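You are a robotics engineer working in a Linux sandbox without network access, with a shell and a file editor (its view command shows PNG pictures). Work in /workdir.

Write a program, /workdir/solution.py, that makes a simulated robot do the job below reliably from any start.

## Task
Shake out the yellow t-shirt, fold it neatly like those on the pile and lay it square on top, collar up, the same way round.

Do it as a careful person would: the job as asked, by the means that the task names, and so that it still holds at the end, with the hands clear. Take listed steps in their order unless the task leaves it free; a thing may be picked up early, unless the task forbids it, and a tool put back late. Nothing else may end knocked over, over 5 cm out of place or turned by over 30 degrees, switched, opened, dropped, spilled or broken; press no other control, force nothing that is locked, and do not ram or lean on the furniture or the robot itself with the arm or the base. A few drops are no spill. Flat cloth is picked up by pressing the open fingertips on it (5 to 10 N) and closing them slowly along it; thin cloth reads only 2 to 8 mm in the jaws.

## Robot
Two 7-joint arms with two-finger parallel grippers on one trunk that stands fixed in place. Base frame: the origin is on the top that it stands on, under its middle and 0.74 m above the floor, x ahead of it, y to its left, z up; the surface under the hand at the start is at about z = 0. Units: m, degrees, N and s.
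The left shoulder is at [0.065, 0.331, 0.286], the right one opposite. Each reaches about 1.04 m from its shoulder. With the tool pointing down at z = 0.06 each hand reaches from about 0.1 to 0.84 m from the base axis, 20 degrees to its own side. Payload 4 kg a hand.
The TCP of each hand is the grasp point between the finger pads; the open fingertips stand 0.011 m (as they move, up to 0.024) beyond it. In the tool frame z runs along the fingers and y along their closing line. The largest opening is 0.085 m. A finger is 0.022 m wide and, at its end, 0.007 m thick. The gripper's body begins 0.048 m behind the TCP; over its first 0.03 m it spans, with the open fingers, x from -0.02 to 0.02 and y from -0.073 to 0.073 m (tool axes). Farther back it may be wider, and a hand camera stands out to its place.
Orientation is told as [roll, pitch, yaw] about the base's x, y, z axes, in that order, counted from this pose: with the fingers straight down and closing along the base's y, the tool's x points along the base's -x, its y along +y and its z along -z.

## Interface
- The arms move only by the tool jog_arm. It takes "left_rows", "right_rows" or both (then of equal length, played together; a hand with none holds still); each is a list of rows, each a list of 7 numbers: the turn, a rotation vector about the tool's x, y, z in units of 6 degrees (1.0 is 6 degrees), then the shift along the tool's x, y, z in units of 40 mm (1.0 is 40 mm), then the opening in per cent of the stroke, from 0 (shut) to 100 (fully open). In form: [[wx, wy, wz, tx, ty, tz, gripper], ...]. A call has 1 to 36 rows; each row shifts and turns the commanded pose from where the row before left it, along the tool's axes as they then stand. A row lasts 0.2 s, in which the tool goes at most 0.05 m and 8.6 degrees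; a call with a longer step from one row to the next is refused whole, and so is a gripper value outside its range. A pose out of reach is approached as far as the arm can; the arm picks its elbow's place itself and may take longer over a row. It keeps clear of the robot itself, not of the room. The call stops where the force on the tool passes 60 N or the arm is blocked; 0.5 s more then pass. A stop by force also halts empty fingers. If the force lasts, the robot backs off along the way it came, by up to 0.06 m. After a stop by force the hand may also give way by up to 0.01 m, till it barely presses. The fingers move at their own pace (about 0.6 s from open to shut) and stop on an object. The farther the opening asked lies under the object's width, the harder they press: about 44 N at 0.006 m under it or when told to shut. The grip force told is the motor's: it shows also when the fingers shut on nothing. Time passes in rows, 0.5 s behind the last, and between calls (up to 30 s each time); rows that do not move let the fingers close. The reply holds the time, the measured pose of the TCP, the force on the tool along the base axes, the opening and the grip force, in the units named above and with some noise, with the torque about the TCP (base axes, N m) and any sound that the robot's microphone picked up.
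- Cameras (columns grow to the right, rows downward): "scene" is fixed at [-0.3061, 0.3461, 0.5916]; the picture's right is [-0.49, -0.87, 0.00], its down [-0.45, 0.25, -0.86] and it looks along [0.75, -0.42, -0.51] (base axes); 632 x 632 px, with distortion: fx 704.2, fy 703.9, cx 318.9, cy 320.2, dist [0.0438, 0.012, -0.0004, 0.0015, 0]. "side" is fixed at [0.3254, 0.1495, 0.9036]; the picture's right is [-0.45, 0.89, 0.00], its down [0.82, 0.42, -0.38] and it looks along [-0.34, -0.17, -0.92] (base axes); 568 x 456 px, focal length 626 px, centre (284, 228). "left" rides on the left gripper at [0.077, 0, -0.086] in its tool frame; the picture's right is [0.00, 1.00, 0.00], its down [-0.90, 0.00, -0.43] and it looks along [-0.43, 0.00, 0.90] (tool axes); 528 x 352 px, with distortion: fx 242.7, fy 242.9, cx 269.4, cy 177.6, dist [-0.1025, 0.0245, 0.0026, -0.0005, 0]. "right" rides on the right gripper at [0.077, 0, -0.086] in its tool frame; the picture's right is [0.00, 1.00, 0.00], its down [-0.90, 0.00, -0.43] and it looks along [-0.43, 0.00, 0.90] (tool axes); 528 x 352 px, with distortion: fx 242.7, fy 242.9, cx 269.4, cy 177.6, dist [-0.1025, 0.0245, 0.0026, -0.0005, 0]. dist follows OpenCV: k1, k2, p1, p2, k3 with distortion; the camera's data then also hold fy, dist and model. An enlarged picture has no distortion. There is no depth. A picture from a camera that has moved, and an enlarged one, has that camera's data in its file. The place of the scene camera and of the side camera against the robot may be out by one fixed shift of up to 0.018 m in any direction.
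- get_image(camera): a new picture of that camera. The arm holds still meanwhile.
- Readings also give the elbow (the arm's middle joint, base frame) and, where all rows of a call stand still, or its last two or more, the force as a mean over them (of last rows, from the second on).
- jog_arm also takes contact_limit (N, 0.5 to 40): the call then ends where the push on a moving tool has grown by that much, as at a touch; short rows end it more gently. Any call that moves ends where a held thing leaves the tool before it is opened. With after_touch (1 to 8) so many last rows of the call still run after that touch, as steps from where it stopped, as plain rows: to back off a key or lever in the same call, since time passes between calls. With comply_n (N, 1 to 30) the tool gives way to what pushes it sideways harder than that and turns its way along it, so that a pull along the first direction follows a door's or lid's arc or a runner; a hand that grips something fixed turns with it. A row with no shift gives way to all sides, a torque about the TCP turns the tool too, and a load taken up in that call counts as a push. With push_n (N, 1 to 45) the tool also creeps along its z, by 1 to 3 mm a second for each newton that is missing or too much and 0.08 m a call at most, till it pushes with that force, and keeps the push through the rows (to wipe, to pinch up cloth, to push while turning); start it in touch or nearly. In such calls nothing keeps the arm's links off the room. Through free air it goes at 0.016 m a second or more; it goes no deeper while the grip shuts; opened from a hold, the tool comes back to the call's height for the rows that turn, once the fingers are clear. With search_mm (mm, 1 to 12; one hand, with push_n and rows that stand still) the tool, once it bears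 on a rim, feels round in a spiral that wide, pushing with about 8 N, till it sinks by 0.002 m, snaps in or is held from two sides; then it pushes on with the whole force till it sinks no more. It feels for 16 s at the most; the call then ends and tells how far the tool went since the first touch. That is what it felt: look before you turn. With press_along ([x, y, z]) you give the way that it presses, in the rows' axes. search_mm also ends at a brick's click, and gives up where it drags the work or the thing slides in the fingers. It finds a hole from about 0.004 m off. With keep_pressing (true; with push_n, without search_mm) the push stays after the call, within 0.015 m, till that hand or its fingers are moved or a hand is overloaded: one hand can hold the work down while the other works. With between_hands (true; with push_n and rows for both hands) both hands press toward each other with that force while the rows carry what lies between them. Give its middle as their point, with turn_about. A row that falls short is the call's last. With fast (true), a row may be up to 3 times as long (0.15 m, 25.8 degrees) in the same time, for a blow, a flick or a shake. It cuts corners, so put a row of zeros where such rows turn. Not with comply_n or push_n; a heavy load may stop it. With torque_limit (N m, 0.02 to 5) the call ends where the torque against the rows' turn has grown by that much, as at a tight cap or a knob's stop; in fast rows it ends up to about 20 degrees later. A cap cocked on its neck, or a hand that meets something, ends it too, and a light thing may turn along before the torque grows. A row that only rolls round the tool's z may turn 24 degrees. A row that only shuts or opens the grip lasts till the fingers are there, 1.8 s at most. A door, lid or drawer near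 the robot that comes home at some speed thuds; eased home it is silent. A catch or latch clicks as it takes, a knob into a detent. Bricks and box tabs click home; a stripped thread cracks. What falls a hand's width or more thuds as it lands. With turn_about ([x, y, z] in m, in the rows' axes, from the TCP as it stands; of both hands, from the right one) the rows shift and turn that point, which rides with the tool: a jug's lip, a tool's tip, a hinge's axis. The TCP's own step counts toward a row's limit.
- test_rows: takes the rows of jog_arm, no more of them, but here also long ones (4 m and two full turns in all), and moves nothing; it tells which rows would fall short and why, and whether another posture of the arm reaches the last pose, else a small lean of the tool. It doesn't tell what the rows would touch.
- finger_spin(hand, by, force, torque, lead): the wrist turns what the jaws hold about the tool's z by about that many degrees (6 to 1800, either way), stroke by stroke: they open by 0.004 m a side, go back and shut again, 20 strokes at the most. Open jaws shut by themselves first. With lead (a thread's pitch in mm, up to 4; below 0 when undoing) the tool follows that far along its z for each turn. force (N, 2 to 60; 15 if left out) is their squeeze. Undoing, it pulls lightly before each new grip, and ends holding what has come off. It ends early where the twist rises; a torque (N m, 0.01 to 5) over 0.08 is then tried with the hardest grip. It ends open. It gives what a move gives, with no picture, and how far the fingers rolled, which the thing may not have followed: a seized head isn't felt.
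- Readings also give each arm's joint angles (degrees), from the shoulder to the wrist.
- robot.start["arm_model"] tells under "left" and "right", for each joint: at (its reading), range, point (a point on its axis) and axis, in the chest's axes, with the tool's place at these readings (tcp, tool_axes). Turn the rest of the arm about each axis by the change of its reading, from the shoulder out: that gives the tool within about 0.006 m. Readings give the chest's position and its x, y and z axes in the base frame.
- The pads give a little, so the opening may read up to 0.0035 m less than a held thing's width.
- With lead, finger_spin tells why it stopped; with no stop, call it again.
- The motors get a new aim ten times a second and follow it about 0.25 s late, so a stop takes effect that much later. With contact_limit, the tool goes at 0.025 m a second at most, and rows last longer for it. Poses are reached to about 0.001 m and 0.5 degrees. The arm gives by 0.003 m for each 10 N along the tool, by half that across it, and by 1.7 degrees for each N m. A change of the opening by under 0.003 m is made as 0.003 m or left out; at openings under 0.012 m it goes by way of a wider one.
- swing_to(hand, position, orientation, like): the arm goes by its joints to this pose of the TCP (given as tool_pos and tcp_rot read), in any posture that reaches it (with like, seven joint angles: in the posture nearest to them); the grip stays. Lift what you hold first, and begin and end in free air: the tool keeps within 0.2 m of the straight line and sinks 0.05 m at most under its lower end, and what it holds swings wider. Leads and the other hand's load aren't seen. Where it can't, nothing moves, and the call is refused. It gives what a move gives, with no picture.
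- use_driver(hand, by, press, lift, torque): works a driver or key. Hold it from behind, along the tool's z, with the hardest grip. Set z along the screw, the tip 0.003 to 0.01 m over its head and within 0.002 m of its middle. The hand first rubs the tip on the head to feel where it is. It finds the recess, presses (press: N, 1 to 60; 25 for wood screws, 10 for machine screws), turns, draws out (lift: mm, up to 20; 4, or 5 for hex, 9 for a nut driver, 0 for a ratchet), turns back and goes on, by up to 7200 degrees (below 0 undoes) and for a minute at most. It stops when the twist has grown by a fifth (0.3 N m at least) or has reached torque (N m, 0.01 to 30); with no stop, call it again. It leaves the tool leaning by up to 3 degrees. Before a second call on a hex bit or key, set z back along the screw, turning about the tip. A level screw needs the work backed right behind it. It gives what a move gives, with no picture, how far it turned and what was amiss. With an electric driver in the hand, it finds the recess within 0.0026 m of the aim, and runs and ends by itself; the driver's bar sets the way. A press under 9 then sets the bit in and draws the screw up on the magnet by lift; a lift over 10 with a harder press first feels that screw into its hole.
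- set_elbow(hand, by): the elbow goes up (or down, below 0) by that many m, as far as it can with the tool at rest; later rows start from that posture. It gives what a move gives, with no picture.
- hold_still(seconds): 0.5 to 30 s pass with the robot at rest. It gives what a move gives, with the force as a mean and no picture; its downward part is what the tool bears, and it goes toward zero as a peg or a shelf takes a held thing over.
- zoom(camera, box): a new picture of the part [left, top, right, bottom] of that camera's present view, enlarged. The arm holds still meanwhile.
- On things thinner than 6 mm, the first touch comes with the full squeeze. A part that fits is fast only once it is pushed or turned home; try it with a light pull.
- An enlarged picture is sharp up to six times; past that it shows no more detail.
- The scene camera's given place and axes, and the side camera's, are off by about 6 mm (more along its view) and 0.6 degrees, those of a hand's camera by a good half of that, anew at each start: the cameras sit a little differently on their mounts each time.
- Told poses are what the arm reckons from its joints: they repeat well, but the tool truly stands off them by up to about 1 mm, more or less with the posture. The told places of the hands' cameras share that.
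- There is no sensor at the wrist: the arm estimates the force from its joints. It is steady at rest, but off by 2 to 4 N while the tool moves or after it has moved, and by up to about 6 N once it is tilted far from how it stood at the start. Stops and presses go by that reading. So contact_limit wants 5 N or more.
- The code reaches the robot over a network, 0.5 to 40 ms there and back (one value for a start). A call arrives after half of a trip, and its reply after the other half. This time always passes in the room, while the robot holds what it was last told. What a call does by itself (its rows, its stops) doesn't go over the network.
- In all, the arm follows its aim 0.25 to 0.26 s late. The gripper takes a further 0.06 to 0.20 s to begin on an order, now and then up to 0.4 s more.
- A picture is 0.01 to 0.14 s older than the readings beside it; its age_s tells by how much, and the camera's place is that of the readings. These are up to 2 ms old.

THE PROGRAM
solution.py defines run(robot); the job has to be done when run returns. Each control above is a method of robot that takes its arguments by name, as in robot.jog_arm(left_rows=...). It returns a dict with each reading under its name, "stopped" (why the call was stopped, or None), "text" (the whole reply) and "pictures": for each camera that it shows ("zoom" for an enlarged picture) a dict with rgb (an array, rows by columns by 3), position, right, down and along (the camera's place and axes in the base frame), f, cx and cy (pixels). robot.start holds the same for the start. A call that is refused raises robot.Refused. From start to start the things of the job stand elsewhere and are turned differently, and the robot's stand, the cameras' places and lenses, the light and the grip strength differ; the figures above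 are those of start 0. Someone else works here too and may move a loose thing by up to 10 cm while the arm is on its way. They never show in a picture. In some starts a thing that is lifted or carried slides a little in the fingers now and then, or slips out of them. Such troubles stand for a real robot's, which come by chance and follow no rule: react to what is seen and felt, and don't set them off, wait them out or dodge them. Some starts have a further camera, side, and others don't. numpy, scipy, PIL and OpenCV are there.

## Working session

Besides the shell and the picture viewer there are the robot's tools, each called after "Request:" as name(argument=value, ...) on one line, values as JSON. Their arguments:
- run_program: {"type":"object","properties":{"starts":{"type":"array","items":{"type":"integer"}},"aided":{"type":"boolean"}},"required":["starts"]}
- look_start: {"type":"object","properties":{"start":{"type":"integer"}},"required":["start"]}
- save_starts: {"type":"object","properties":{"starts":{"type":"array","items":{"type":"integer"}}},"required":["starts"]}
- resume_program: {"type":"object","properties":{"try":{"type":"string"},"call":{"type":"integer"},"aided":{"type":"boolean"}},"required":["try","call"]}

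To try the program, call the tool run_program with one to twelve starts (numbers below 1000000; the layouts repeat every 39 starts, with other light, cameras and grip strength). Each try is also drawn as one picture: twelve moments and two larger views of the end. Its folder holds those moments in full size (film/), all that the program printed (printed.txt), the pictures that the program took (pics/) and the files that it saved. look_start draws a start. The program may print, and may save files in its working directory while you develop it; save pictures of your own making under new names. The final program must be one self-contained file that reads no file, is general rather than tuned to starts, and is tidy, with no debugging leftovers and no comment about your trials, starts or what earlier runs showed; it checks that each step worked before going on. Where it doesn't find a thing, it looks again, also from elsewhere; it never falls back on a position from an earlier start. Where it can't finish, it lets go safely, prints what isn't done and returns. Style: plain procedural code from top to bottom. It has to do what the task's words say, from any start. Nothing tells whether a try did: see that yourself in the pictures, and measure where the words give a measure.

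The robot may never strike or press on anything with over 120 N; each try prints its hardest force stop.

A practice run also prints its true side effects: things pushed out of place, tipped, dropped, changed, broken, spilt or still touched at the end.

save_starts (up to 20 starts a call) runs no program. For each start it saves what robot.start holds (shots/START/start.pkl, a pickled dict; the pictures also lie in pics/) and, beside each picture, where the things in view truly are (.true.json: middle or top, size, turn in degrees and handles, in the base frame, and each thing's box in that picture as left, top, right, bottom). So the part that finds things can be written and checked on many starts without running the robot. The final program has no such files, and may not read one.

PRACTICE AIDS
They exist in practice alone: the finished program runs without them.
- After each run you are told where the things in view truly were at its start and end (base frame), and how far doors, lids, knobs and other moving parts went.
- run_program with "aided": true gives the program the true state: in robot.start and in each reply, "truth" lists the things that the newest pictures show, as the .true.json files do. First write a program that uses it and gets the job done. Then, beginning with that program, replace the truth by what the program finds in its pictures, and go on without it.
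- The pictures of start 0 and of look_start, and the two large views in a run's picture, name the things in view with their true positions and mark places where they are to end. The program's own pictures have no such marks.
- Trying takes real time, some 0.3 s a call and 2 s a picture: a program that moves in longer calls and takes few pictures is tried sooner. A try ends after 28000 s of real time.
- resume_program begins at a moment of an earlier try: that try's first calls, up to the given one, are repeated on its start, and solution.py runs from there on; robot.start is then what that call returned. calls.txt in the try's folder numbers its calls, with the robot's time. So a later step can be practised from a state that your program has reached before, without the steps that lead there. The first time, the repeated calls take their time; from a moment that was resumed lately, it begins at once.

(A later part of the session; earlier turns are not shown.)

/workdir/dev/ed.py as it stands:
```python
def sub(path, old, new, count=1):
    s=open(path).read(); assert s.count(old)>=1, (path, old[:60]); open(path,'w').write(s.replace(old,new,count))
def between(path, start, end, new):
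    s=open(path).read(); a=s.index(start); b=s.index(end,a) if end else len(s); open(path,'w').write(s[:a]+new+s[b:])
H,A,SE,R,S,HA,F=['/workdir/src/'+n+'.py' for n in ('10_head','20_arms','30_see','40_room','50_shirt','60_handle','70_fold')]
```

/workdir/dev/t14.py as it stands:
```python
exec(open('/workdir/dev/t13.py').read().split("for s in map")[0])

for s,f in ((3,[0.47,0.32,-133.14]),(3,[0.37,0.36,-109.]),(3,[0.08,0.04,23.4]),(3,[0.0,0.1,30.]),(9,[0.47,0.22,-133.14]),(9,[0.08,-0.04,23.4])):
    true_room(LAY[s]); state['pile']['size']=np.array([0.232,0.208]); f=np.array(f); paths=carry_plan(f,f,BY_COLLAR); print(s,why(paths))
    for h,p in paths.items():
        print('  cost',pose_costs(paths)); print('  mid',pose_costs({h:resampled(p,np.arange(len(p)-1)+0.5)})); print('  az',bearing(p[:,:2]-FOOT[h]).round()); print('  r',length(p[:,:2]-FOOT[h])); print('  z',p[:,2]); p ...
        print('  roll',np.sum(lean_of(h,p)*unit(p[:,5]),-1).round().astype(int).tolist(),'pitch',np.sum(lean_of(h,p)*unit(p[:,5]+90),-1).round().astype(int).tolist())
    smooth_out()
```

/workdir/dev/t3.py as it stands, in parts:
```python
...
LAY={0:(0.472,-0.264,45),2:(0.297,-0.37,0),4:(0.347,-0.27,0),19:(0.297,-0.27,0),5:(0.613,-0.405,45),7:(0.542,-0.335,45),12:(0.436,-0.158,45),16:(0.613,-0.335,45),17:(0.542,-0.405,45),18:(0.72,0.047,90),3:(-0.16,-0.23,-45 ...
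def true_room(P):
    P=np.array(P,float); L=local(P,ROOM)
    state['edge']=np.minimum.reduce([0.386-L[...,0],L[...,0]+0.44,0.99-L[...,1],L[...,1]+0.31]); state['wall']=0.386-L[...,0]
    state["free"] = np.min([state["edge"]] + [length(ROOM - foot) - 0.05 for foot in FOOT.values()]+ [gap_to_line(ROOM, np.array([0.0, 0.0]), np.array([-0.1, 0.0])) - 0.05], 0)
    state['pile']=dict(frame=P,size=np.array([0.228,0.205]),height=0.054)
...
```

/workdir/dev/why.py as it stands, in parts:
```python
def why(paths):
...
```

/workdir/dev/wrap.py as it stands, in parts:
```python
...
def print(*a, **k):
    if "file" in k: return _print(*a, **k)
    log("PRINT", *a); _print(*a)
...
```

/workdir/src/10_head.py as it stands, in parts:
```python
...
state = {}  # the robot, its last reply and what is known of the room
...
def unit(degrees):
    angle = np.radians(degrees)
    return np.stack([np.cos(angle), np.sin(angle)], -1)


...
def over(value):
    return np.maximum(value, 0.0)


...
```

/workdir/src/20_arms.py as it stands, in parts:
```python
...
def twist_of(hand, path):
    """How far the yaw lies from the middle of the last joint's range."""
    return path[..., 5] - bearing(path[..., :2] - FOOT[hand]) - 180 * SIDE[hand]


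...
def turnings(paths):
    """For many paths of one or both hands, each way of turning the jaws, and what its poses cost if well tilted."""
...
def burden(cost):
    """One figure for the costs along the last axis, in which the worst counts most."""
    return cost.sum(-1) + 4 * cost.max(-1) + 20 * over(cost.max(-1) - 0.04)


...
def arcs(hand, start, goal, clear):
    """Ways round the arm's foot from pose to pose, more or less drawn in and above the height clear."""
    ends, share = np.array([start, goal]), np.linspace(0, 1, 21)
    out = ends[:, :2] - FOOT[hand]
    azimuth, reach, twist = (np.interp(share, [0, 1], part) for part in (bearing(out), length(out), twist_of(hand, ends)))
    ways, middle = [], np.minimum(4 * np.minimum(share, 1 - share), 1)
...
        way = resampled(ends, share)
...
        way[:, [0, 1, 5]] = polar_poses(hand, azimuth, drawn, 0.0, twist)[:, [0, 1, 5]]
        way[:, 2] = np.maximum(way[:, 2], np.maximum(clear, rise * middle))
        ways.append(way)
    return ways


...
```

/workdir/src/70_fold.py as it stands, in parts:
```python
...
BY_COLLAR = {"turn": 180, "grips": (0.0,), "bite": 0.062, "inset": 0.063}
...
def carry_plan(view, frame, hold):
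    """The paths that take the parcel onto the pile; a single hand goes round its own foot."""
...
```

```bash
cd /workdir; sed 's/^for s,f in ((3,\[0.47,0.32,-133.14\]),(3,\[0.37,0.36,-109.\]),/ROOM_LIMIT=9\nfor s,f in (/' dev/t14.py > /tmp/t.py; python3 /tmp/t.py | cut -c1-220 | grep -v "stroke\|  z\|roll" | head -14
```

```text
3 r.post[14]=0.17 r@[0.44 0.2 ]
  cost [0.01 0.   0.   0.   0.   0.   0.   0.   0.01 0.01 0.01 0.01 0.01 0.01 0.18 0.01 0.01 0.01 0.01 0.01 0.01 0.01 0.   0.   0.   0.   0.   0.   0.  ]
  mid [0.   0.   0.   0.   0.   0.   0.   0.   0.01 0.01 0.01 0.01 0.02 0.12 0.21 0.01 0.01 0.01 0.01 0.01 0.01 0.   0.   0.   0.   0.   0.   0.  ]
  az [ 54.  55.  61.  65.  69.  74.  78.  82.  87.  91.  95. 100. 104. 108. 113. 117. 121. 125. 130. 134. 138. 143. 147. 147. 151. 154. 158. 160. 162.]
  r [0.65 0.64 0.55 0.5  0.45 0.41 0.36 0.31 0.3  0.3  0.29 0.28 0.28 0.27 0.26 0.26 0.25 0.24 0.27 0.31 0.34 0.37 0.41 0.4  0.3  0.25 0.22 0.2  0.19]
  twist [-121. -121. -127. -126. -125. -124. -122. -121. -120. -118. -117. -116. -115. -113. -112. -111. -110. -108. -107. -106. -105. -103. -102. -102. -106. -109. -113. -115. -117.]
3 r@[0.34 0.3 ]
  cost [0.01 0.   0.01 0.01 0.01 0.01 0.01 0.01 0.01 0.01 0.01 0.01 0.01 0.01 0.01 0.01 0.01 0.01 0.01 0.01 0.   0.   0.   0.   0.   0.   0.   0.   0.  ]
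  mid [0.   0.   0.01 0.01 0.01 0.01 0.01 0.01 0.01 0.01 0.01 0.01 0.01 0.01 0.33 0.01 0.01 0.01 0.01 0.01 0.   0.   0.   0.   0.   0.   0.   0.  ]
  az [ 66.  67.  73.  77.  80.  84.  88.  91.  95.  99. 103. 106. 110. 114. 117. 121. 125. 129. 132. 136. 140. 143. 147. 147. 151. 154. 158. 160. 162.]
  r [0.69 0.67 0.59 0.58 0.57 0.56 0.55 0.54 0.54 0.53 0.52 0.51 0.5  0.49 0.48 0.47 0.46 0.45 0.44 0.43 0.42 0.42 0.41 0.4  0.3  0.25 0.22 0.2  0.19]
  twist [54. 53. 47. 49. 50. 52. 53. 55. 56. 58. 59. 61. 63. 64. 66. 67. 69. 70. 72. 73. 75. 76. 78. 78. 74. 71. 67. 65. 63.]
9 r@[ 0.2  -0.07]
  cost [0.01 0.   0.   0.   0.   0.   0.   0.   0.   0.   0.   0.   0.   0.   0.   0.   0.   0.   0.   0.   0.   0.   0.   0.   0.   0.   0.   0.   0.  ]
```

```bash
cd /workdir; cat > /tmp/t.py <<'EOF'
exec(open('/workdir/dev/t13.py').read().split("for s in map")[0])
true_room(LAY[3]); state['pile']['size']=np.array([0.232,0.208]); f=np.array([0.08,0.04,23.4])
_e=easiest
def easiest(ways,extra=0.):
    for w in ways:
        for paths,cost in turnings(w):
            if 'right' in paths: print(burden(cost), twist_of('right',paths['right'][3,[0,14,-1]]).round(), why({'right':paths['right'][3]}))
    return _e(ways,extra)
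carry_plan(f,f,BY_COLLAR)
EOF
python3 /tmp/t.py 2>&1 | head -8 | cut -c1-200
```

```text
[ 5.97 10.41  4.11  8.69 12.1 ] [59. 68. 63.] r.wall[16]=0.50 r@[0.44 0.2 ]
[ 5.99 12.26  3.23  8.72 12.12] [-121. -112. -117.] r.wall[16]=0.50 r@[0.44 0.2 ]
[14.41 15.71 14.4  15.16 18.76] [-121.  104.  243.] r.twist[22]=0.43 r.wall[16]=0.50 r@[0.44 0.2 ]
[19.41 20.7  19.41 20.17 21.83] [-301.  -76.   63.] r.twist[2]=0.63 r.wall[16]=0.50 r@[0.44 0.2 ]
[10.79 12.02 11.1  11.31 15.7 ] [ 239.   32. -117.] r.twist[0]=0.36 r.wall[16]=0.50 r@[0.44 0.2 ]
[20.26 21.31 19.68 20.75 24.4 ] [  59. -148. -297.] r.twist[28]=0.59 r.wall[16]=0.50 r@[0.44 0.2 ]
Traceback (most recent call last):
  File "/tmp/t.py", line 9, in <module>
```

```bash
cd /workdir; python3 - <<'EOF'
exec(open('/workdir/dev/ed.py').read())
sub(A,'''        way[:, 2] = np.maximum(way[:, 2], np.maximum(clear, rise * middle))
''','''        way[:, 2] = np.maximum(way[:, 2], np.maximum(clear, rise * middle))
        way[:, 3:5] -= (0 if rise else 200) * over(np.minimum(reach, 0.25) - drawn)[:, None] * unit(azimuth)
''')
EOF
python3 dev/t14.py | cut -c1-220 | grep -v "stroke\|  z\|roll\|az\|twist\|mid\|  r \["
```

```text
3 r.post[13]=0.02 r@[0.2  0.03]
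  cost [0.01 0.   0.   0.   0.   0.01 0.01 0.01 0.01 0.01 0.01 0.01 0.01 0.03 0.01 0.01 0.01 0.01 0.01 0.01 0.01 0.01 0.   0.   0.   0.   0.   0.   0.  ]
3 r.post[14]=0.03 r@[ 0.24 -0.02]
  cost [0.01 0.   0.   0.   0.   0.   0.01 0.01 0.01 0.01 0.01 0.01 0.01 0.01 0.04 0.01 0.01 0.01 0.01 0.01 0.01 0.01 0.   0.   0.   0.   0.   0.   0.  ]
3 r@[0.44 0.2 ]
  cost [0.01 0.   0.   0.   0.   0.01 0.   0.01 0.01 0.01 0.01 0.01 0.01 0.01 0.01 0.01 0.01 0.01 0.01 0.01 0.01 0.   0.   0.   0.   0.   0.   0.   0.  ]
3 r@[0.34 0.3 ]
  cost [0.01 0.   0.   0.   0.   0.   0.01 0.01 0.01 0.01 0.01 0.01 0.01 0.01 0.01 0.01 0.01 0.01 0.01 0.01 0.01 0.01 0.   0.   0.   0.   0.   0.   0.  ]
9 r@[ 0.2  -0.07]
  cost [0.01 0.   0.   0.   0.   0.   0.   0.   0.   0.   0.01 0.01 0.   0.   0.   0.   0.   0.   0.   0.   0.   0.   0.   0.   0.   0.   0.   0.   0.  ]
9 r@[0.44 0.12]
  cost [0.01 0.   0.   0.   0.   0.   0.   0.   0.   0.   0.   0.01 0.01 0.   0.   0.   0.   0.   0.   0.   0.   0.   0.   0.   0.   0.   0.   0.   0.  ]
```

```bash
cd /workdir; wc -l src/*.py; cat src/10_head.py src/20_arms.py
```

```text
  102 src/10_head.py
  396 src/20_arms.py
  150 src/30_see.py
  167 src/40_room.py
  164 src/50_shirt.py
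  272 src/60_handle.py
  251 src/70_fold.py
 1502 total
"""Shake out the yellow t-shirt, fold it like those on the pile and lay it on top.

The shirt is hung up by its far ends and laid down again until its hem shows and its back is up. Held
by the hem it is shaken and laid flat. Then both sides and the lower half are folded onto its back,
and the parcel is turned over as it is carried onto the pile. Every step starts from a new look.

A pose is seven numbers: the place of the fingertips (x, y, z), the tilt wanted toward x and y, the
yaw (degrees) and the opening (per cent). A path is an array of poses. A cost tells how far a pose or
a place falls short of the room that it needs; nothing is begun that costs more than ROOM_LIMIT.
"""
from itertools import chain, permutations, product

import cv2
import numpy as np
from scipy.ndimage import map_coordinates
from scipy.spatial.transform import Rotation

HANDS = ("left", "right")
SIDE = {"left": 1, "right": -1}
OTHER = {"left": "right", "right": "left"}
FOOT = {"left": np.array([0.06, 0.33]), "right": np.array([0.06, -0.33])}
SHOULDER_Z, UPPER_ARM, FOREARM, HAND_LENGTH = 0.286, 0.421, 0.314, 0.334
STROKE = 0.085
TIME_LIMIT = 2000  # seconds after which nothing new is begun
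ROOM_LIMIT = 0.075
TOOL_DOWN = np.diag([-1.0, 1.0, -1.0])
POST = (([-0.015, 0, 0.0], [-0.015, 0, 0.08], 0.052), ([0.025, 0, 0.1], [-0.11, 0, 0.1], 0.035),  # the trunk's parts: ends and radius
        ([-0.005, 0, 0.1], [-0.128, 0, 0.64], 0.034), ([-0.128, 0, 0.64], [-0.1, 0, 0.85], 0.04))

state = {}  # the robot, its last reply and what is known of the room


class Trouble(Exception):
    """A step did not work as it should."""


class NoRoom(Trouble):
    """A step was not begun, as the arms have no room for it."""


# ---------------------------------------------------------------- geometry

def unit(degrees):
    angle = np.radians(degrees)
    return np.stack([np.cos(angle), np.sin(angle)], -1)


def bearing(vector):
    return np.degrees(np.arctan2(vector[..., 1], vector[..., 0]))


def wrapped(degrees):
    return (degrees + 180) % 360 - 180


def length(vector):
    return np.sqrt(np.einsum("...i,...i", vector, vector))


def direction(vector):
    return vector / np.maximum(length(vector), 1e-9)[..., None]


def leftward(vector):
    return np.stack([-vector[..., 1], vector[..., 0]], -1)


def over(value):
    return np.maximum(value, 0.0)


def joined(plane, height):
    return np.concatenate([plane, np.broadcast_to(height, plane.shape[:-1])[..., None]], -1)


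def gap_to_line(point, start, end):
    """Distance from a point to the stretch between start and end."""
    line = np.subtract(end, start)
    share = np.clip(np.sum((point - start) * line, -1) / np.maximum(np.sum(line * line, -1), 1e-9), 0, 1)
    return length(start + share[..., None] * line - point)


def placed(frame, points):
    """Table places of points given as (ahead, left) in a frame (x, y, bearing), or in many frames."""
    ahead, points = unit(frame[..., 2])[..., None, :], np.asarray(points)
    return frame[..., None, :2] + points[..., :1] * ahead + points[..., 1:] * leftward(ahead)


def local(frame, places):
    ahead = unit(frame[2])
    return (places - frame[:2]) @ np.array([ahead, leftward(ahead)]).T


def lattice(*steps):
    return np.stack(np.meshgrid(*steps, indexing="ij"), -1).reshape(-1, len(steps))


def resampled(path, at):
    """A path's poses at these, also fractional, places in it."""
    return np.stack([np.interp(at, np.arange(len(path)), column) for column in path.T], -1)


# ---------------------------------------------------------------- what the arms can do

def bends(out, up):
    """Shoulder and elbow angles that put the wrist this far out from the shoulder and above it."""
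    span = np.clip(np.hypot(out, up), 0.15, UPPER_ARM + FOREARM - 0.001)
    shoulder = np.arctan2(out, up) - np.arccos((UPPER_ARM ** 2 + span ** 2 - FOREARM ** 2) / (2 * UPPER_ARM * span))
    elbow = np.arccos((span ** 2 - UPPER_ARM ** 2 - FOREARM ** 2) / (2 * UPPER_ARM * FOREARM))
    return np.degrees(shoulder), np.degrees(elbow)


def limits(span, bend):
    """Cost of this span from shoulder to wrist and this bend of the wrist."""
    return over(span - 0.724) + over(0.252 - span) + 0.004 * over(bend - 108)


def posture(reach, height, lean):
    """Shoulder, elbow and wrist angles of an arm in one upright plane, and the cost of its joint limits."""
    out = reach - HAND_LENGTH * np.sin(np.radians(lean))
    up = height + HAND_LENGTH * np.cos(np.radians(lean)) - SHOULDER_Z
    shoulder, elbow = bends(out, up)
    wrist = 180 - lean - shoulder - elbow
    return shoulder, elbow, wrist, limits(np.hypot(out, up), wrist)


def lean_range():
    """The least and the most outward lean of the tool for each centimetre of reach and height."""
    leans = np.arange(-60.0, 90.0)
    cost = posture(np.arange(130)[:, None, None] / 100, np.arange(90)[:, None] / 100, leans)[3]
    return leans[np.argmin(cost + 1e-7 * leans, -1)], leans[np.argmin(cost - 1e-7 * leans, -1)]


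LEAN_RANGE = lean_range()
HAND_BALLS = np.array([[0.25, 0, 0, 0.048], [0.19, 0.05, 0, 0.045], [0.11, 0.06, 0, 0.035], [0.18, 0, 0.02, 0.048],
                       [0.18, 0, -0.02, 0.048], [0.1, 0, 0.03, 0.04], [0.1, 0, -0.03, 0.04],
                       [0.02, 0, 0, 0.025]])  # behind the fingertips, toward the camera, along the jaws; radius
BALL_RADII = np.r_[0.05, 0.05, 0.05, 0.055, 0.045, 0.042, 0.047, HAND_BALLS[:, 3]]
WANDER = np.r_[0.01, 0.015, 0.025, 0.035, 0.027, 0.02, 0.013, np.zeros(8)]  # more room, as the arm picks its elbow's place


def lean_of(hand, path):
    """The tool's lean toward x and y: as near to the tilt wanted as the arm's joints allow."""
    out = path[..., :2] - FOOT[hand]
    cells = np.reshape([length(out), path[..., 2]], (2, -1)) * 100
    least, most = (map_coordinates(table, cells, order=1, mode="nearest").reshape(path.shape[:-1]) for table in LEAN_RANGE)
    wanted = np.sum(path[..., 3:5] * direction(out), -1)
    return path[..., 3:5] + (np.clip(wanted, least, most) - wanted)[..., None] * direction(out)


def twist_of(hand, path):
    """How far the yaw lies from the middle of the last joint's range."""
    return path[..., 5] - bearing(path[..., :2] - FOOT[hand]) - 180 * SIDE[hand]


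def along_jaws(path, lean):
    """The part of a lean that would lift one finger off the table, for the poses that touch it."""
    jaws = unit(path[..., 5] + 90)
    return np.sum(lean * jaws, -1, keepdims=True) * jaws * (path[..., 2:3] < 0.01)


def settled(hand, path):
    """The path with the lean that the arm needs taken into its tilt, as far as that lifts no finger off the table."""
    path = np.array(path)
    for _ in range(4):
        forced = lean_of(hand, path) - path[..., 3:5]
        path[..., 3:5] += forced - along_jaws(path, forced)
    return path


def tool_axes(hand, path):
    tip = Rotation.from_rotvec(joined(-leftward(lean_of(hand, path)), 0.0), degrees=True)
    return (tip * Rotation.from_rotvec(path[:, 5:6] * [0, 0, 1], degrees=True)).as_matrix() @ TOOL_DOWN


def fingertips(opening):
    """How far the fingertips stand beyond the TCP."""
    return np.interp(opening, [0, 20, 40, 60, 80, 100], [0.024, 0.025, 0.024, 0.021, 0.017, 0.011])


def poses(places, height, jaws, opening=0.0, slope=0.0):
    """Poses over these places with the jaws closing along this bearing and the fingers tilted toward it by slope."""
    tilt = np.asarray(slope)[..., None] * unit(jaws)
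    return np.stack(np.broadcast_arrays(places[..., 0], places[..., 1], height, tilt[..., 0], tilt[..., 1], jaws - 90.0, opening), -1)


def polar_poses(hand, azimuth, reach, height, twist, opening=0.0):
    places = FOOT[hand] + np.asarray(reach)[..., None] * unit(azimuth)
    return poses(places, height, azimuth + 180 * SIDE[hand] + twist + 90, opening)


def arm_balls(hand, path):
    """Middles of balls that fill the arm, from the shoulder to the fingertips, cameras included."""
    tip, lean = path[..., :3], np.radians(lean_of(hand, path))
    back = joined(-direction(lean) * np.sin(length(lean))[..., None], np.cos(length(lean)))
    shoulder, wrist = joined(FOOT[hand], SHOULDER_Z), tip + HAND_LENGTH * back
    out = wrist[..., :2] - FOOT[hand]
    angle = np.radians(bends(length(out), wrist[..., 2] - SHOULDER_Z)[0])
    upper = UPPER_ARM * joined(direction(out) * np.sin(angle)[..., None], np.cos(angle))
    fore, halfway = wrist - shoulder - upper, direction(back + [0, 0, 1])
    level = joined(unit(np.stack([path[..., 5] + 180, path[..., 5] + 90])), 0.0)
    camera, jaws = level - 2 * np.sum(level * halfway, -1, keepdims=True) * halfway
    return np.stack([shoulder + upper * share for share in (0, 0.33, 0.67, 1)]
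                    + [wrist - fore * share for share in (0.67, 0.33, 0)]
                    + [tip + back * ball[0] + camera * ball[1] + jaws * ball[2] for ball in HAND_BALLS], -2)


def tight(gap):
    """Cost of passing something with this little room."""
    return 5 * over(0.025 - gap) + 0.1 * over(0.09 - gap)


def strain(hand, path):
    """Cost of each pose of one arm: joint limits, walls, the table and its edges, the pile, the post and the arms' feet."""
    balls, twist = arm_balls(hand, path), np.abs(twist_of(hand, path))
    shoulder, elbow, wrist, tip = (balls[..., n, :] for n in (0, 3, 6, -1))
    bend = np.degrees(np.arccos(np.clip(np.sum(direction(wrist - elbow) * direction(tip - wrist), -1), -1, 1)))
    cost = 8 * limits(length(wrist - shoulder), bend) + 0.004 * over(twist - 150) + 1e-5 * twist
    cost += 0.004 * over(np.abs(bearing(wrist - shoulder)) - 168)
    cost += 0.0005 * length(lean_of(hand, path)) * (path[..., 2] < 0.01)
    room = np.concatenate([read_map("wall", balls[..., 2:7, :2]), read_map("edge", balls[..., 7:, :2])], -1)
    cost += tight((room - (BALL_RADII + WANDER)[2:]).min(-1))
    below = balls[..., 9:14, 2]
    if "pile" in state:
        pile = state["pile"]
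        beside = beyond_box(pile["frame"], pile["size"], balls[..., 9:, :2])
        cost += 5 * over(0.055 - beside[..., -1]) * (path[..., 2] < pile["height"])
        below = np.minimum(below, np.hypot(over(beside[..., :-1]), below - pile["height"]))
    cost += 5 * over(0.008 + BALL_RADII[9:14] - below).max(-1)
    feet = tuple((joined(FOOT[arm], 0.0), joined(FOOT[arm], 0.33), 0.05 if arm == hand else 0.07) for arm in HANDS)
    gaps = [gap_to_line(balls[..., 4:, :], start, end) - radius - BALL_RADII[4:] for start, end, radius in POST + feet]
    return cost + tight(np.min(gaps, (0, -1)))


def nearness(left, right):
    """Cost of the balls of one arm coming near those of the other."""
    radii = np.float32(BALL_RADII + WANDER)
    gaps = np.sqrt(sum((left[..., None, axis] - right[..., None, :, axis]) ** 2 for axis in range(3)))
    return tight((gaps - (radii[:, None] + radii)).min((-1, -2)))


def clash(left, right):
    return nearness(arm_balls("left", left), arm_balls("right", right))


def off_tilt(hand, path, first):
    """Cost of leaning off the tilt that was first wanted, above all where that lifts one finger off the table."""
    off = lean_of(hand, path) - first[..., 3:5]
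    askew = length(along_jaws(path, off))
    return 6e-4 * length(off) + 0.0027 * askew + 0.02 * over(askew - 7)


def nudged(path, nudges):
    """The path tilted by each of the nudges, across and along the jaws."""
    tried = np.array([path] * len(nudges))
    for pose, (across, along) in zip(tried, nudges):
        pose[..., 3:5] += across * unit(path[..., 5]) + along * unit(path[..., 5] + 90)
    return tried


def turnings(paths):
    """For many paths of one or both hands, each way of turning the jaws, and what its poses cost if well tilted."""
    choices = {hand: [] for hand in paths}
    for (hand, path), more in product(paths.items(), (0, 1)):
        halves = np.floor(twist_of(hand, path).mean(-1) / 180)[:, None, None] + more
        way = settled(hand, path) - halves * [0, 0, 0, 0, 0, 180, 0]
        tried = nudged(way, [(0, 0), (-12, 0), (12, 0), (0, -7), (0, 7)])
        choices[hand].append((way, np.float32(arm_balls(hand, tried)), strain(hand, tried) + off_tilt(hand, tried, way)))
    for choice in product(*choices.values()):
        ways, balls, costs = zip(*choice)
        cost = costs[0] if len(paths) == 1 else costs[0] + np.min([more + nearness(balls[0], other) for other, more in zip(balls[1], costs[1])], 0)
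        yield dict(zip(paths, ways)), cost.min(0)


def pose_costs(paths):
    cost = sum(strain(hand, path) for hand, path in paths.items())
    return cost + clash(paths["left"], paths["right"]) if len(paths) == 2 else cost


def eased(paths):
    """The paths with the tools tilted, pose by pose, wherever that gives the arms more room."""
    first, paths = paths, dict(paths)
    for hand in list(paths) * 12:
        tried = nudged(paths[hand], lattice([0, -3, 3], [0, -3, 3]))
        tilts = np.pad(paths[hand][:, 3:5], ((1, 1), (0, 0)), "edge")
        cost = pose_costs({**paths, hand: tried}) + off_tilt(hand, tried, first[hand])
        cost += 1e-5 * (length(tried[..., 3:5] - tilts[2:]) ** 2 + length(tried[..., 3:5] - tilts[:-2]) ** 2)
        paths[hand] = tried[cost.argmin(0), np.arange(tried.shape[1])]
    return paths


def share_out(paths):
    """Ways to give one or two paths to the hands."""
    if len(paths) == 1:
        return [{hand: paths[0]} for hand in HANDS]
    return [dict(zip(HANDS, order)) for order in (paths, paths[::-1])]


def job_cost(paths):
    """For many pairs of paths, what the hardest pose costs at the least."""
    return np.min([cost.max(-1) for way in share_out(paths) for _, cost in turnings(way)], 0)


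def burden(cost):
    """One figure for the costs along the last axis, in which the worst counts most."""
    return cost.sum(-1) + 4 * cost.max(-1) + 20 * over(cost.max(-1) - 0.04)


def easiest(ways, extra=0.0):
    """The number and the paths of the best among ways, each of which has many paths for its hands."""
    plans, checked = [], []
    for paths, cost in chain(*map(turnings, ways)):
        totals, extras = np.broadcast_arrays(burden(cost) + extra, extra)
        plans += [(totals[number], extras[number], number, {hand: path[number] for hand, path in paths.items()})
                  for number in totals.argsort()[:2]]
    for _, more, number, first in sorted(plans, key=lambda plan: plan[0])[:6]:
        paths = eased(first)
        cost = pose_costs({hand: resampled(path, np.arange(2 * len(path) - 1) / 2) for hand, path in paths.items()})
        cost[::2] += np.max([off_tilt(hand, paths[hand], first[hand]) for hand in paths], 0)
        if cost.max() < ROOM_LIMIT:
            checked.append((more + burden(cost), number, paths))
    if not checked:
        raise NoRoom("the arms have no room for the next step")
    return min(checked, key=lambda plan: plan[0])[1:]


# ---------------------------------------------------------------- moving

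def command(name, **arguments):
    """Give the robot an order and keep its reply; only a touch that was asked for may stop it."""
    try:
        state["reply"] = getattr(state["robot"], name)(**arguments)
    except state["robot"].Refused as refusal:
        raise Trouble(f"the robot refused: {refusal}")
    if state["reply"]["stopped"] and "contact_limit" not in arguments:
        raise Trouble(f"the arm was stopped: {state['reply']['stopped']}")


def tool_now(hand):
    reply = state["reply"]
    axes = Rotation.from_euler("xyz", reply[hand + "_tcp_rot"], degrees=True).as_matrix() @ TOOL_DOWN
    return np.array(reply[hand + "_tool_pos"]), axes


def where(hand):
    """The pose that a hand has now."""
    place, axes = tool_now(hand)
    pose = np.r_[place + fingertips(state["opening"][hand]) * axes[:, 2], 0, 0, 0, state["opening"][hand]]
    lean = direction(axes[:2, 2]) * np.degrees(np.arccos(np.clip(-axes[2, 2], -1, 1)))
    upright = Rotation.from_rotvec(joined(leftward(lean), 0.0), degrees=True).as_matrix() @ axes
    pose[3:6] = *lean, bearing(-upright[:2, 0])
    pose[5] -= 360 * np.round((twist_of(hand, pose) + SIDE[hand] * state["reply"][hand + "_joint angles"][6]) / 360)
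    return pose


def changed(pose, shift=(0.0, 0.0), height=None, opening=None):
    pose = np.array(pose)
    pose[..., :2] += shift
    pose[..., 2] = pose[..., 2] if height is None else height
    pose[..., 6] = pose[..., 6] if opening is None else opening
    return pose


def in_rows(paths, pace, turn):
    """Poses along the hands' paths that lie one row apart."""
    fine = {hand: resampled(path, np.linspace(0, len(path) - 1, 121)) for hand, path in paths.items()}
    effort = np.full(120, 1e-9)
    for hand, path in fine.items():
        axes = Rotation.from_matrix(tool_axes(hand, path))
        turned = np.degrees((axes[:-1].inv() * axes[1:]).magnitude())
        effort = np.max([effort, length(np.diff(path[:, :3], axis=0)) / pace, turned / turn], 0)
    spent = np.r_[0, effort.cumsum()]
    at = np.interp(np.linspace(0, spent[-1], int(np.ceil(spent[-1])) + 1)[1:], spent, np.arange(121))
    return {hand: resampled(path, at) for hand, path in fine.items()}


def move(*steps, pace=0.045, **options):
    """Take the hands through the steps, each of which holds a pose or a path for each moving hand."""
    paths = {hand: where(hand)[None] for hand in steps[0]}
    for step in steps:
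        legs = {hand: np.vstack([paths[hand][-1], step[hand]]) for hand in paths}
        for hand, leg in in_rows(legs, pace, 24 if options.get("fast") else 8).items():
            paths[hand] = np.vstack([paths[hand], leg])
    rows = {}
    for hand, path in paths.items():
        axes = tool_axes(hand, path)
        places = path[:, :3] - fingertips(path[:, 6:]) * axes[:, :, 2]
        before = Rotation.from_matrix(axes[:-1]).inv()
        turns = (before * Rotation.from_matrix(axes[1:])).as_rotvec(degrees=True) / 6
        rows[hand] = np.c_[turns, before.apply(np.diff(places, axis=0)) / 0.04, np.clip(path[1:, 6], 0, 100)]
    count = len(path) - 1
    for part in np.array_split(np.arange(count), 1 if options else (count + 17) // 18):
        state["opening"].update({hand: rows[hand][part[-1], 6] for hand in rows})
        command("jog_arm", **{hand + "_rows": rows[hand][part].tolist() for hand in rows}, **options)
        for hand, path in {} if options else paths.items():
            keep_on_course(hand, path[part[-1] + 1])


def keep_on_course(hand, goal):
    """Check that a hand has got to its goal; in free air, set right an arm that has twisted or fallen short."""
    angles = np.abs(wrapped(np.array(state["reply"][hand + "_joint angles"])))
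    if goal[2] > ground(goal[:2]) + 0.09 and (max(angles[2], angles[4] / 3) > 15 or length(where(hand)[:3] - goal[:3]) > 0.01):
        try:
            swing(hand, goal)
        except Trouble:
            if state["reply"]["stopped"]:
                raise
    if length(where(hand)[:3] - goal[:3]) > 0.03:
        raise Trouble(f"the {hand} hand did not get to its place")


def swing(hand, pose):
    """Go to a pose by the joints, so that the arm ends in its plain, upright posture."""
    axes, out = tool_axes(hand, pose[None])[0], pose[:2] - FOOT[hand]
    shoulder, elbow, wrist, _ = posture(length(out), pose[2], lean_of(hand, pose) @ direction(out))
    angles = [-SIDE[hand] * bearing(out), shoulder, 0, elbow, 0, wrist, -SIDE[hand] * twist_of(hand, pose)]
    command("swing_to", hand=hand, position=(pose[:3] - fingertips(state["opening"][hand]) * axes[:, 2]).tolist(),
            orientation=Rotation.from_matrix(axes @ TOOL_DOWN).as_euler("xyz", degrees=True).tolist(),
            like=[float(angle) for angle in angles])


PULLS = np.array([0, 0.08, 0.2, 0.5, 0.55])  # how far an arm may draw in on its way


def arcs(hand, start, goal, clear):
    """Ways round the arm's foot from pose to pose, more or less drawn in and above the height clear."""
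    ends, share = np.array([start, goal]), np.linspace(0, 1, 21)
    out = ends[:, :2] - FOOT[hand]
    azimuth, reach, twist = (np.interp(share, [0, 1], part) for part in (bearing(out), length(out), twist_of(hand, ends)))
    ways, middle = [], np.minimum(4 * np.minimum(share, 1 - share), 1)
    for pull, rise in zip(PULLS, (0, 0, 0, 0, 0.45)):
        way = resampled(ends, share)
        drawn = np.maximum(reach - pull * middle, np.minimum(reach, 0.25 - 0.16 * pull))
        way[:, [0, 1, 5]] = polar_poses(hand, azimuth, drawn, 0.0, twist)[:, [0, 1, 5]]
        way[:, 2] = np.maximum(way[:, 2], np.maximum(clear, rise * middle))
        way[:, 3:5] -= (0 if rise else 200) * over(np.minimum(reach, 0.25) - drawn)[:, None] * unit(azimuth)
        ways.append(way)
    return ways


def route(starts, goals, clear):
    """The cost and the paths of the best way for both hands, going together or one after the other."""
    steps = np.arange(41)
    timings = ((steps / 2, steps / 2, 0.0), (steps, steps - 20, 0.003), (steps - 20, steps, 0.003))
    lefts, rights, costs = [], [], []
    for (left, left_cost), (right, right_cost), (left_at, right_at, delay) in product(
            *(zip(arcs(hand, starts[hand], goals[hand], clear), 0.02 * PULLS) for hand in HANDS), timings):
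        lefts.append(resampled(left, left_at))
        rights.append(resampled(right, right_at))
        costs.append(left_cost + right_cost + delay)
    lefts, rights = np.array(lefts), np.array(rights)
    along = strain("left", lefts) + strain("right", rights) + clash(lefts, rights)
    costs = costs + along.max(-1) - along[:, [0, -1]].max(-1)
    best = costs.argmin()
    return costs[best], {"left": np.vstack([lefts[best], goals["left"]]), "right": np.vstack([rights[best], goals["right"]])}


def rests(hand, twist, opening):
    """Poses all round an arm's foot at which it may wait."""
    azimuth, reach, height = lattice(np.arange(-165, 166, 15), [0.2, 0.3, 0.42], [0.25, 0.33, 0.42]).T
    return polar_poses(hand, azimuth, reach, height, np.clip(twist, -140, 140), opening)


def drawn_in(hand, pose, clear):
    """A pose near the arm's foot, with the twist and the opening of the one given."""
    waits = rests(hand, twist_of(hand, pose), pose[6])
    return waits[np.argmin(strain(hand, waits) + 0.3 * length(waits[:, :2] - FOOT[hand] - [0.1, 0]) + over(clear - waits[:, 2]))]


def travel(goals, clear):
    """Take both hands to their goals through free air, if need be by way of a place where both are drawn in."""
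    starts = {hand: where(hand) for hand in HANDS}
    cost, paths = route(starts, goals, clear)
    plans = [(cost, [paths])]
    for ends in (starts, goals) if cost > 0.04 else ():
        drawn = {hand: drawn_in(hand, changed(ends[hand], opening=goals[hand][6]), clear) for hand in HANDS}
        costs, legs = zip(route(starts, drawn, clear), route(drawn, goals, clear))
        plans.append((sum(costs) + over(pose_costs(drawn) - max(pose_costs(starts), pose_costs(goals))), legs))
    for paths in min(plans, key=lambda plan: plan[0])[1]:
        move({hand: path[0] for hand, path in paths.items()}, paths)


def out_of_the_way(hand, path):
    """Where a hand best waits while the other one follows a path."""
    now = where(hand)
    waits = np.vstack([rests(hand, twist_of(hand, now), now[6]), changed(now, height=max(now[2], 0.25))])
    pair = {hand: waits[:, None], OTHER[hand]: path[None]}
    near = over(0.3 - length(waits[:, None, :2] - path[:, :2]).min(-1))
    cost = strain(hand, waits) + clash(pair["left"], pair["right"]).max(-1) + 0.2 * near
    return waits[np.argmin(cost + 0.02 * length(waits[:, :3] - now[:3]))]


def go_to(paths, clear=0.13):
    """Take the hands to where their paths begin; a hand without one makes room."""
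    goals = {hand: paths[hand][0] if hand in paths else out_of_the_way(hand, paths[OTHER[hand]]) for hand in HANDS}
    travel(goals, clear)
```

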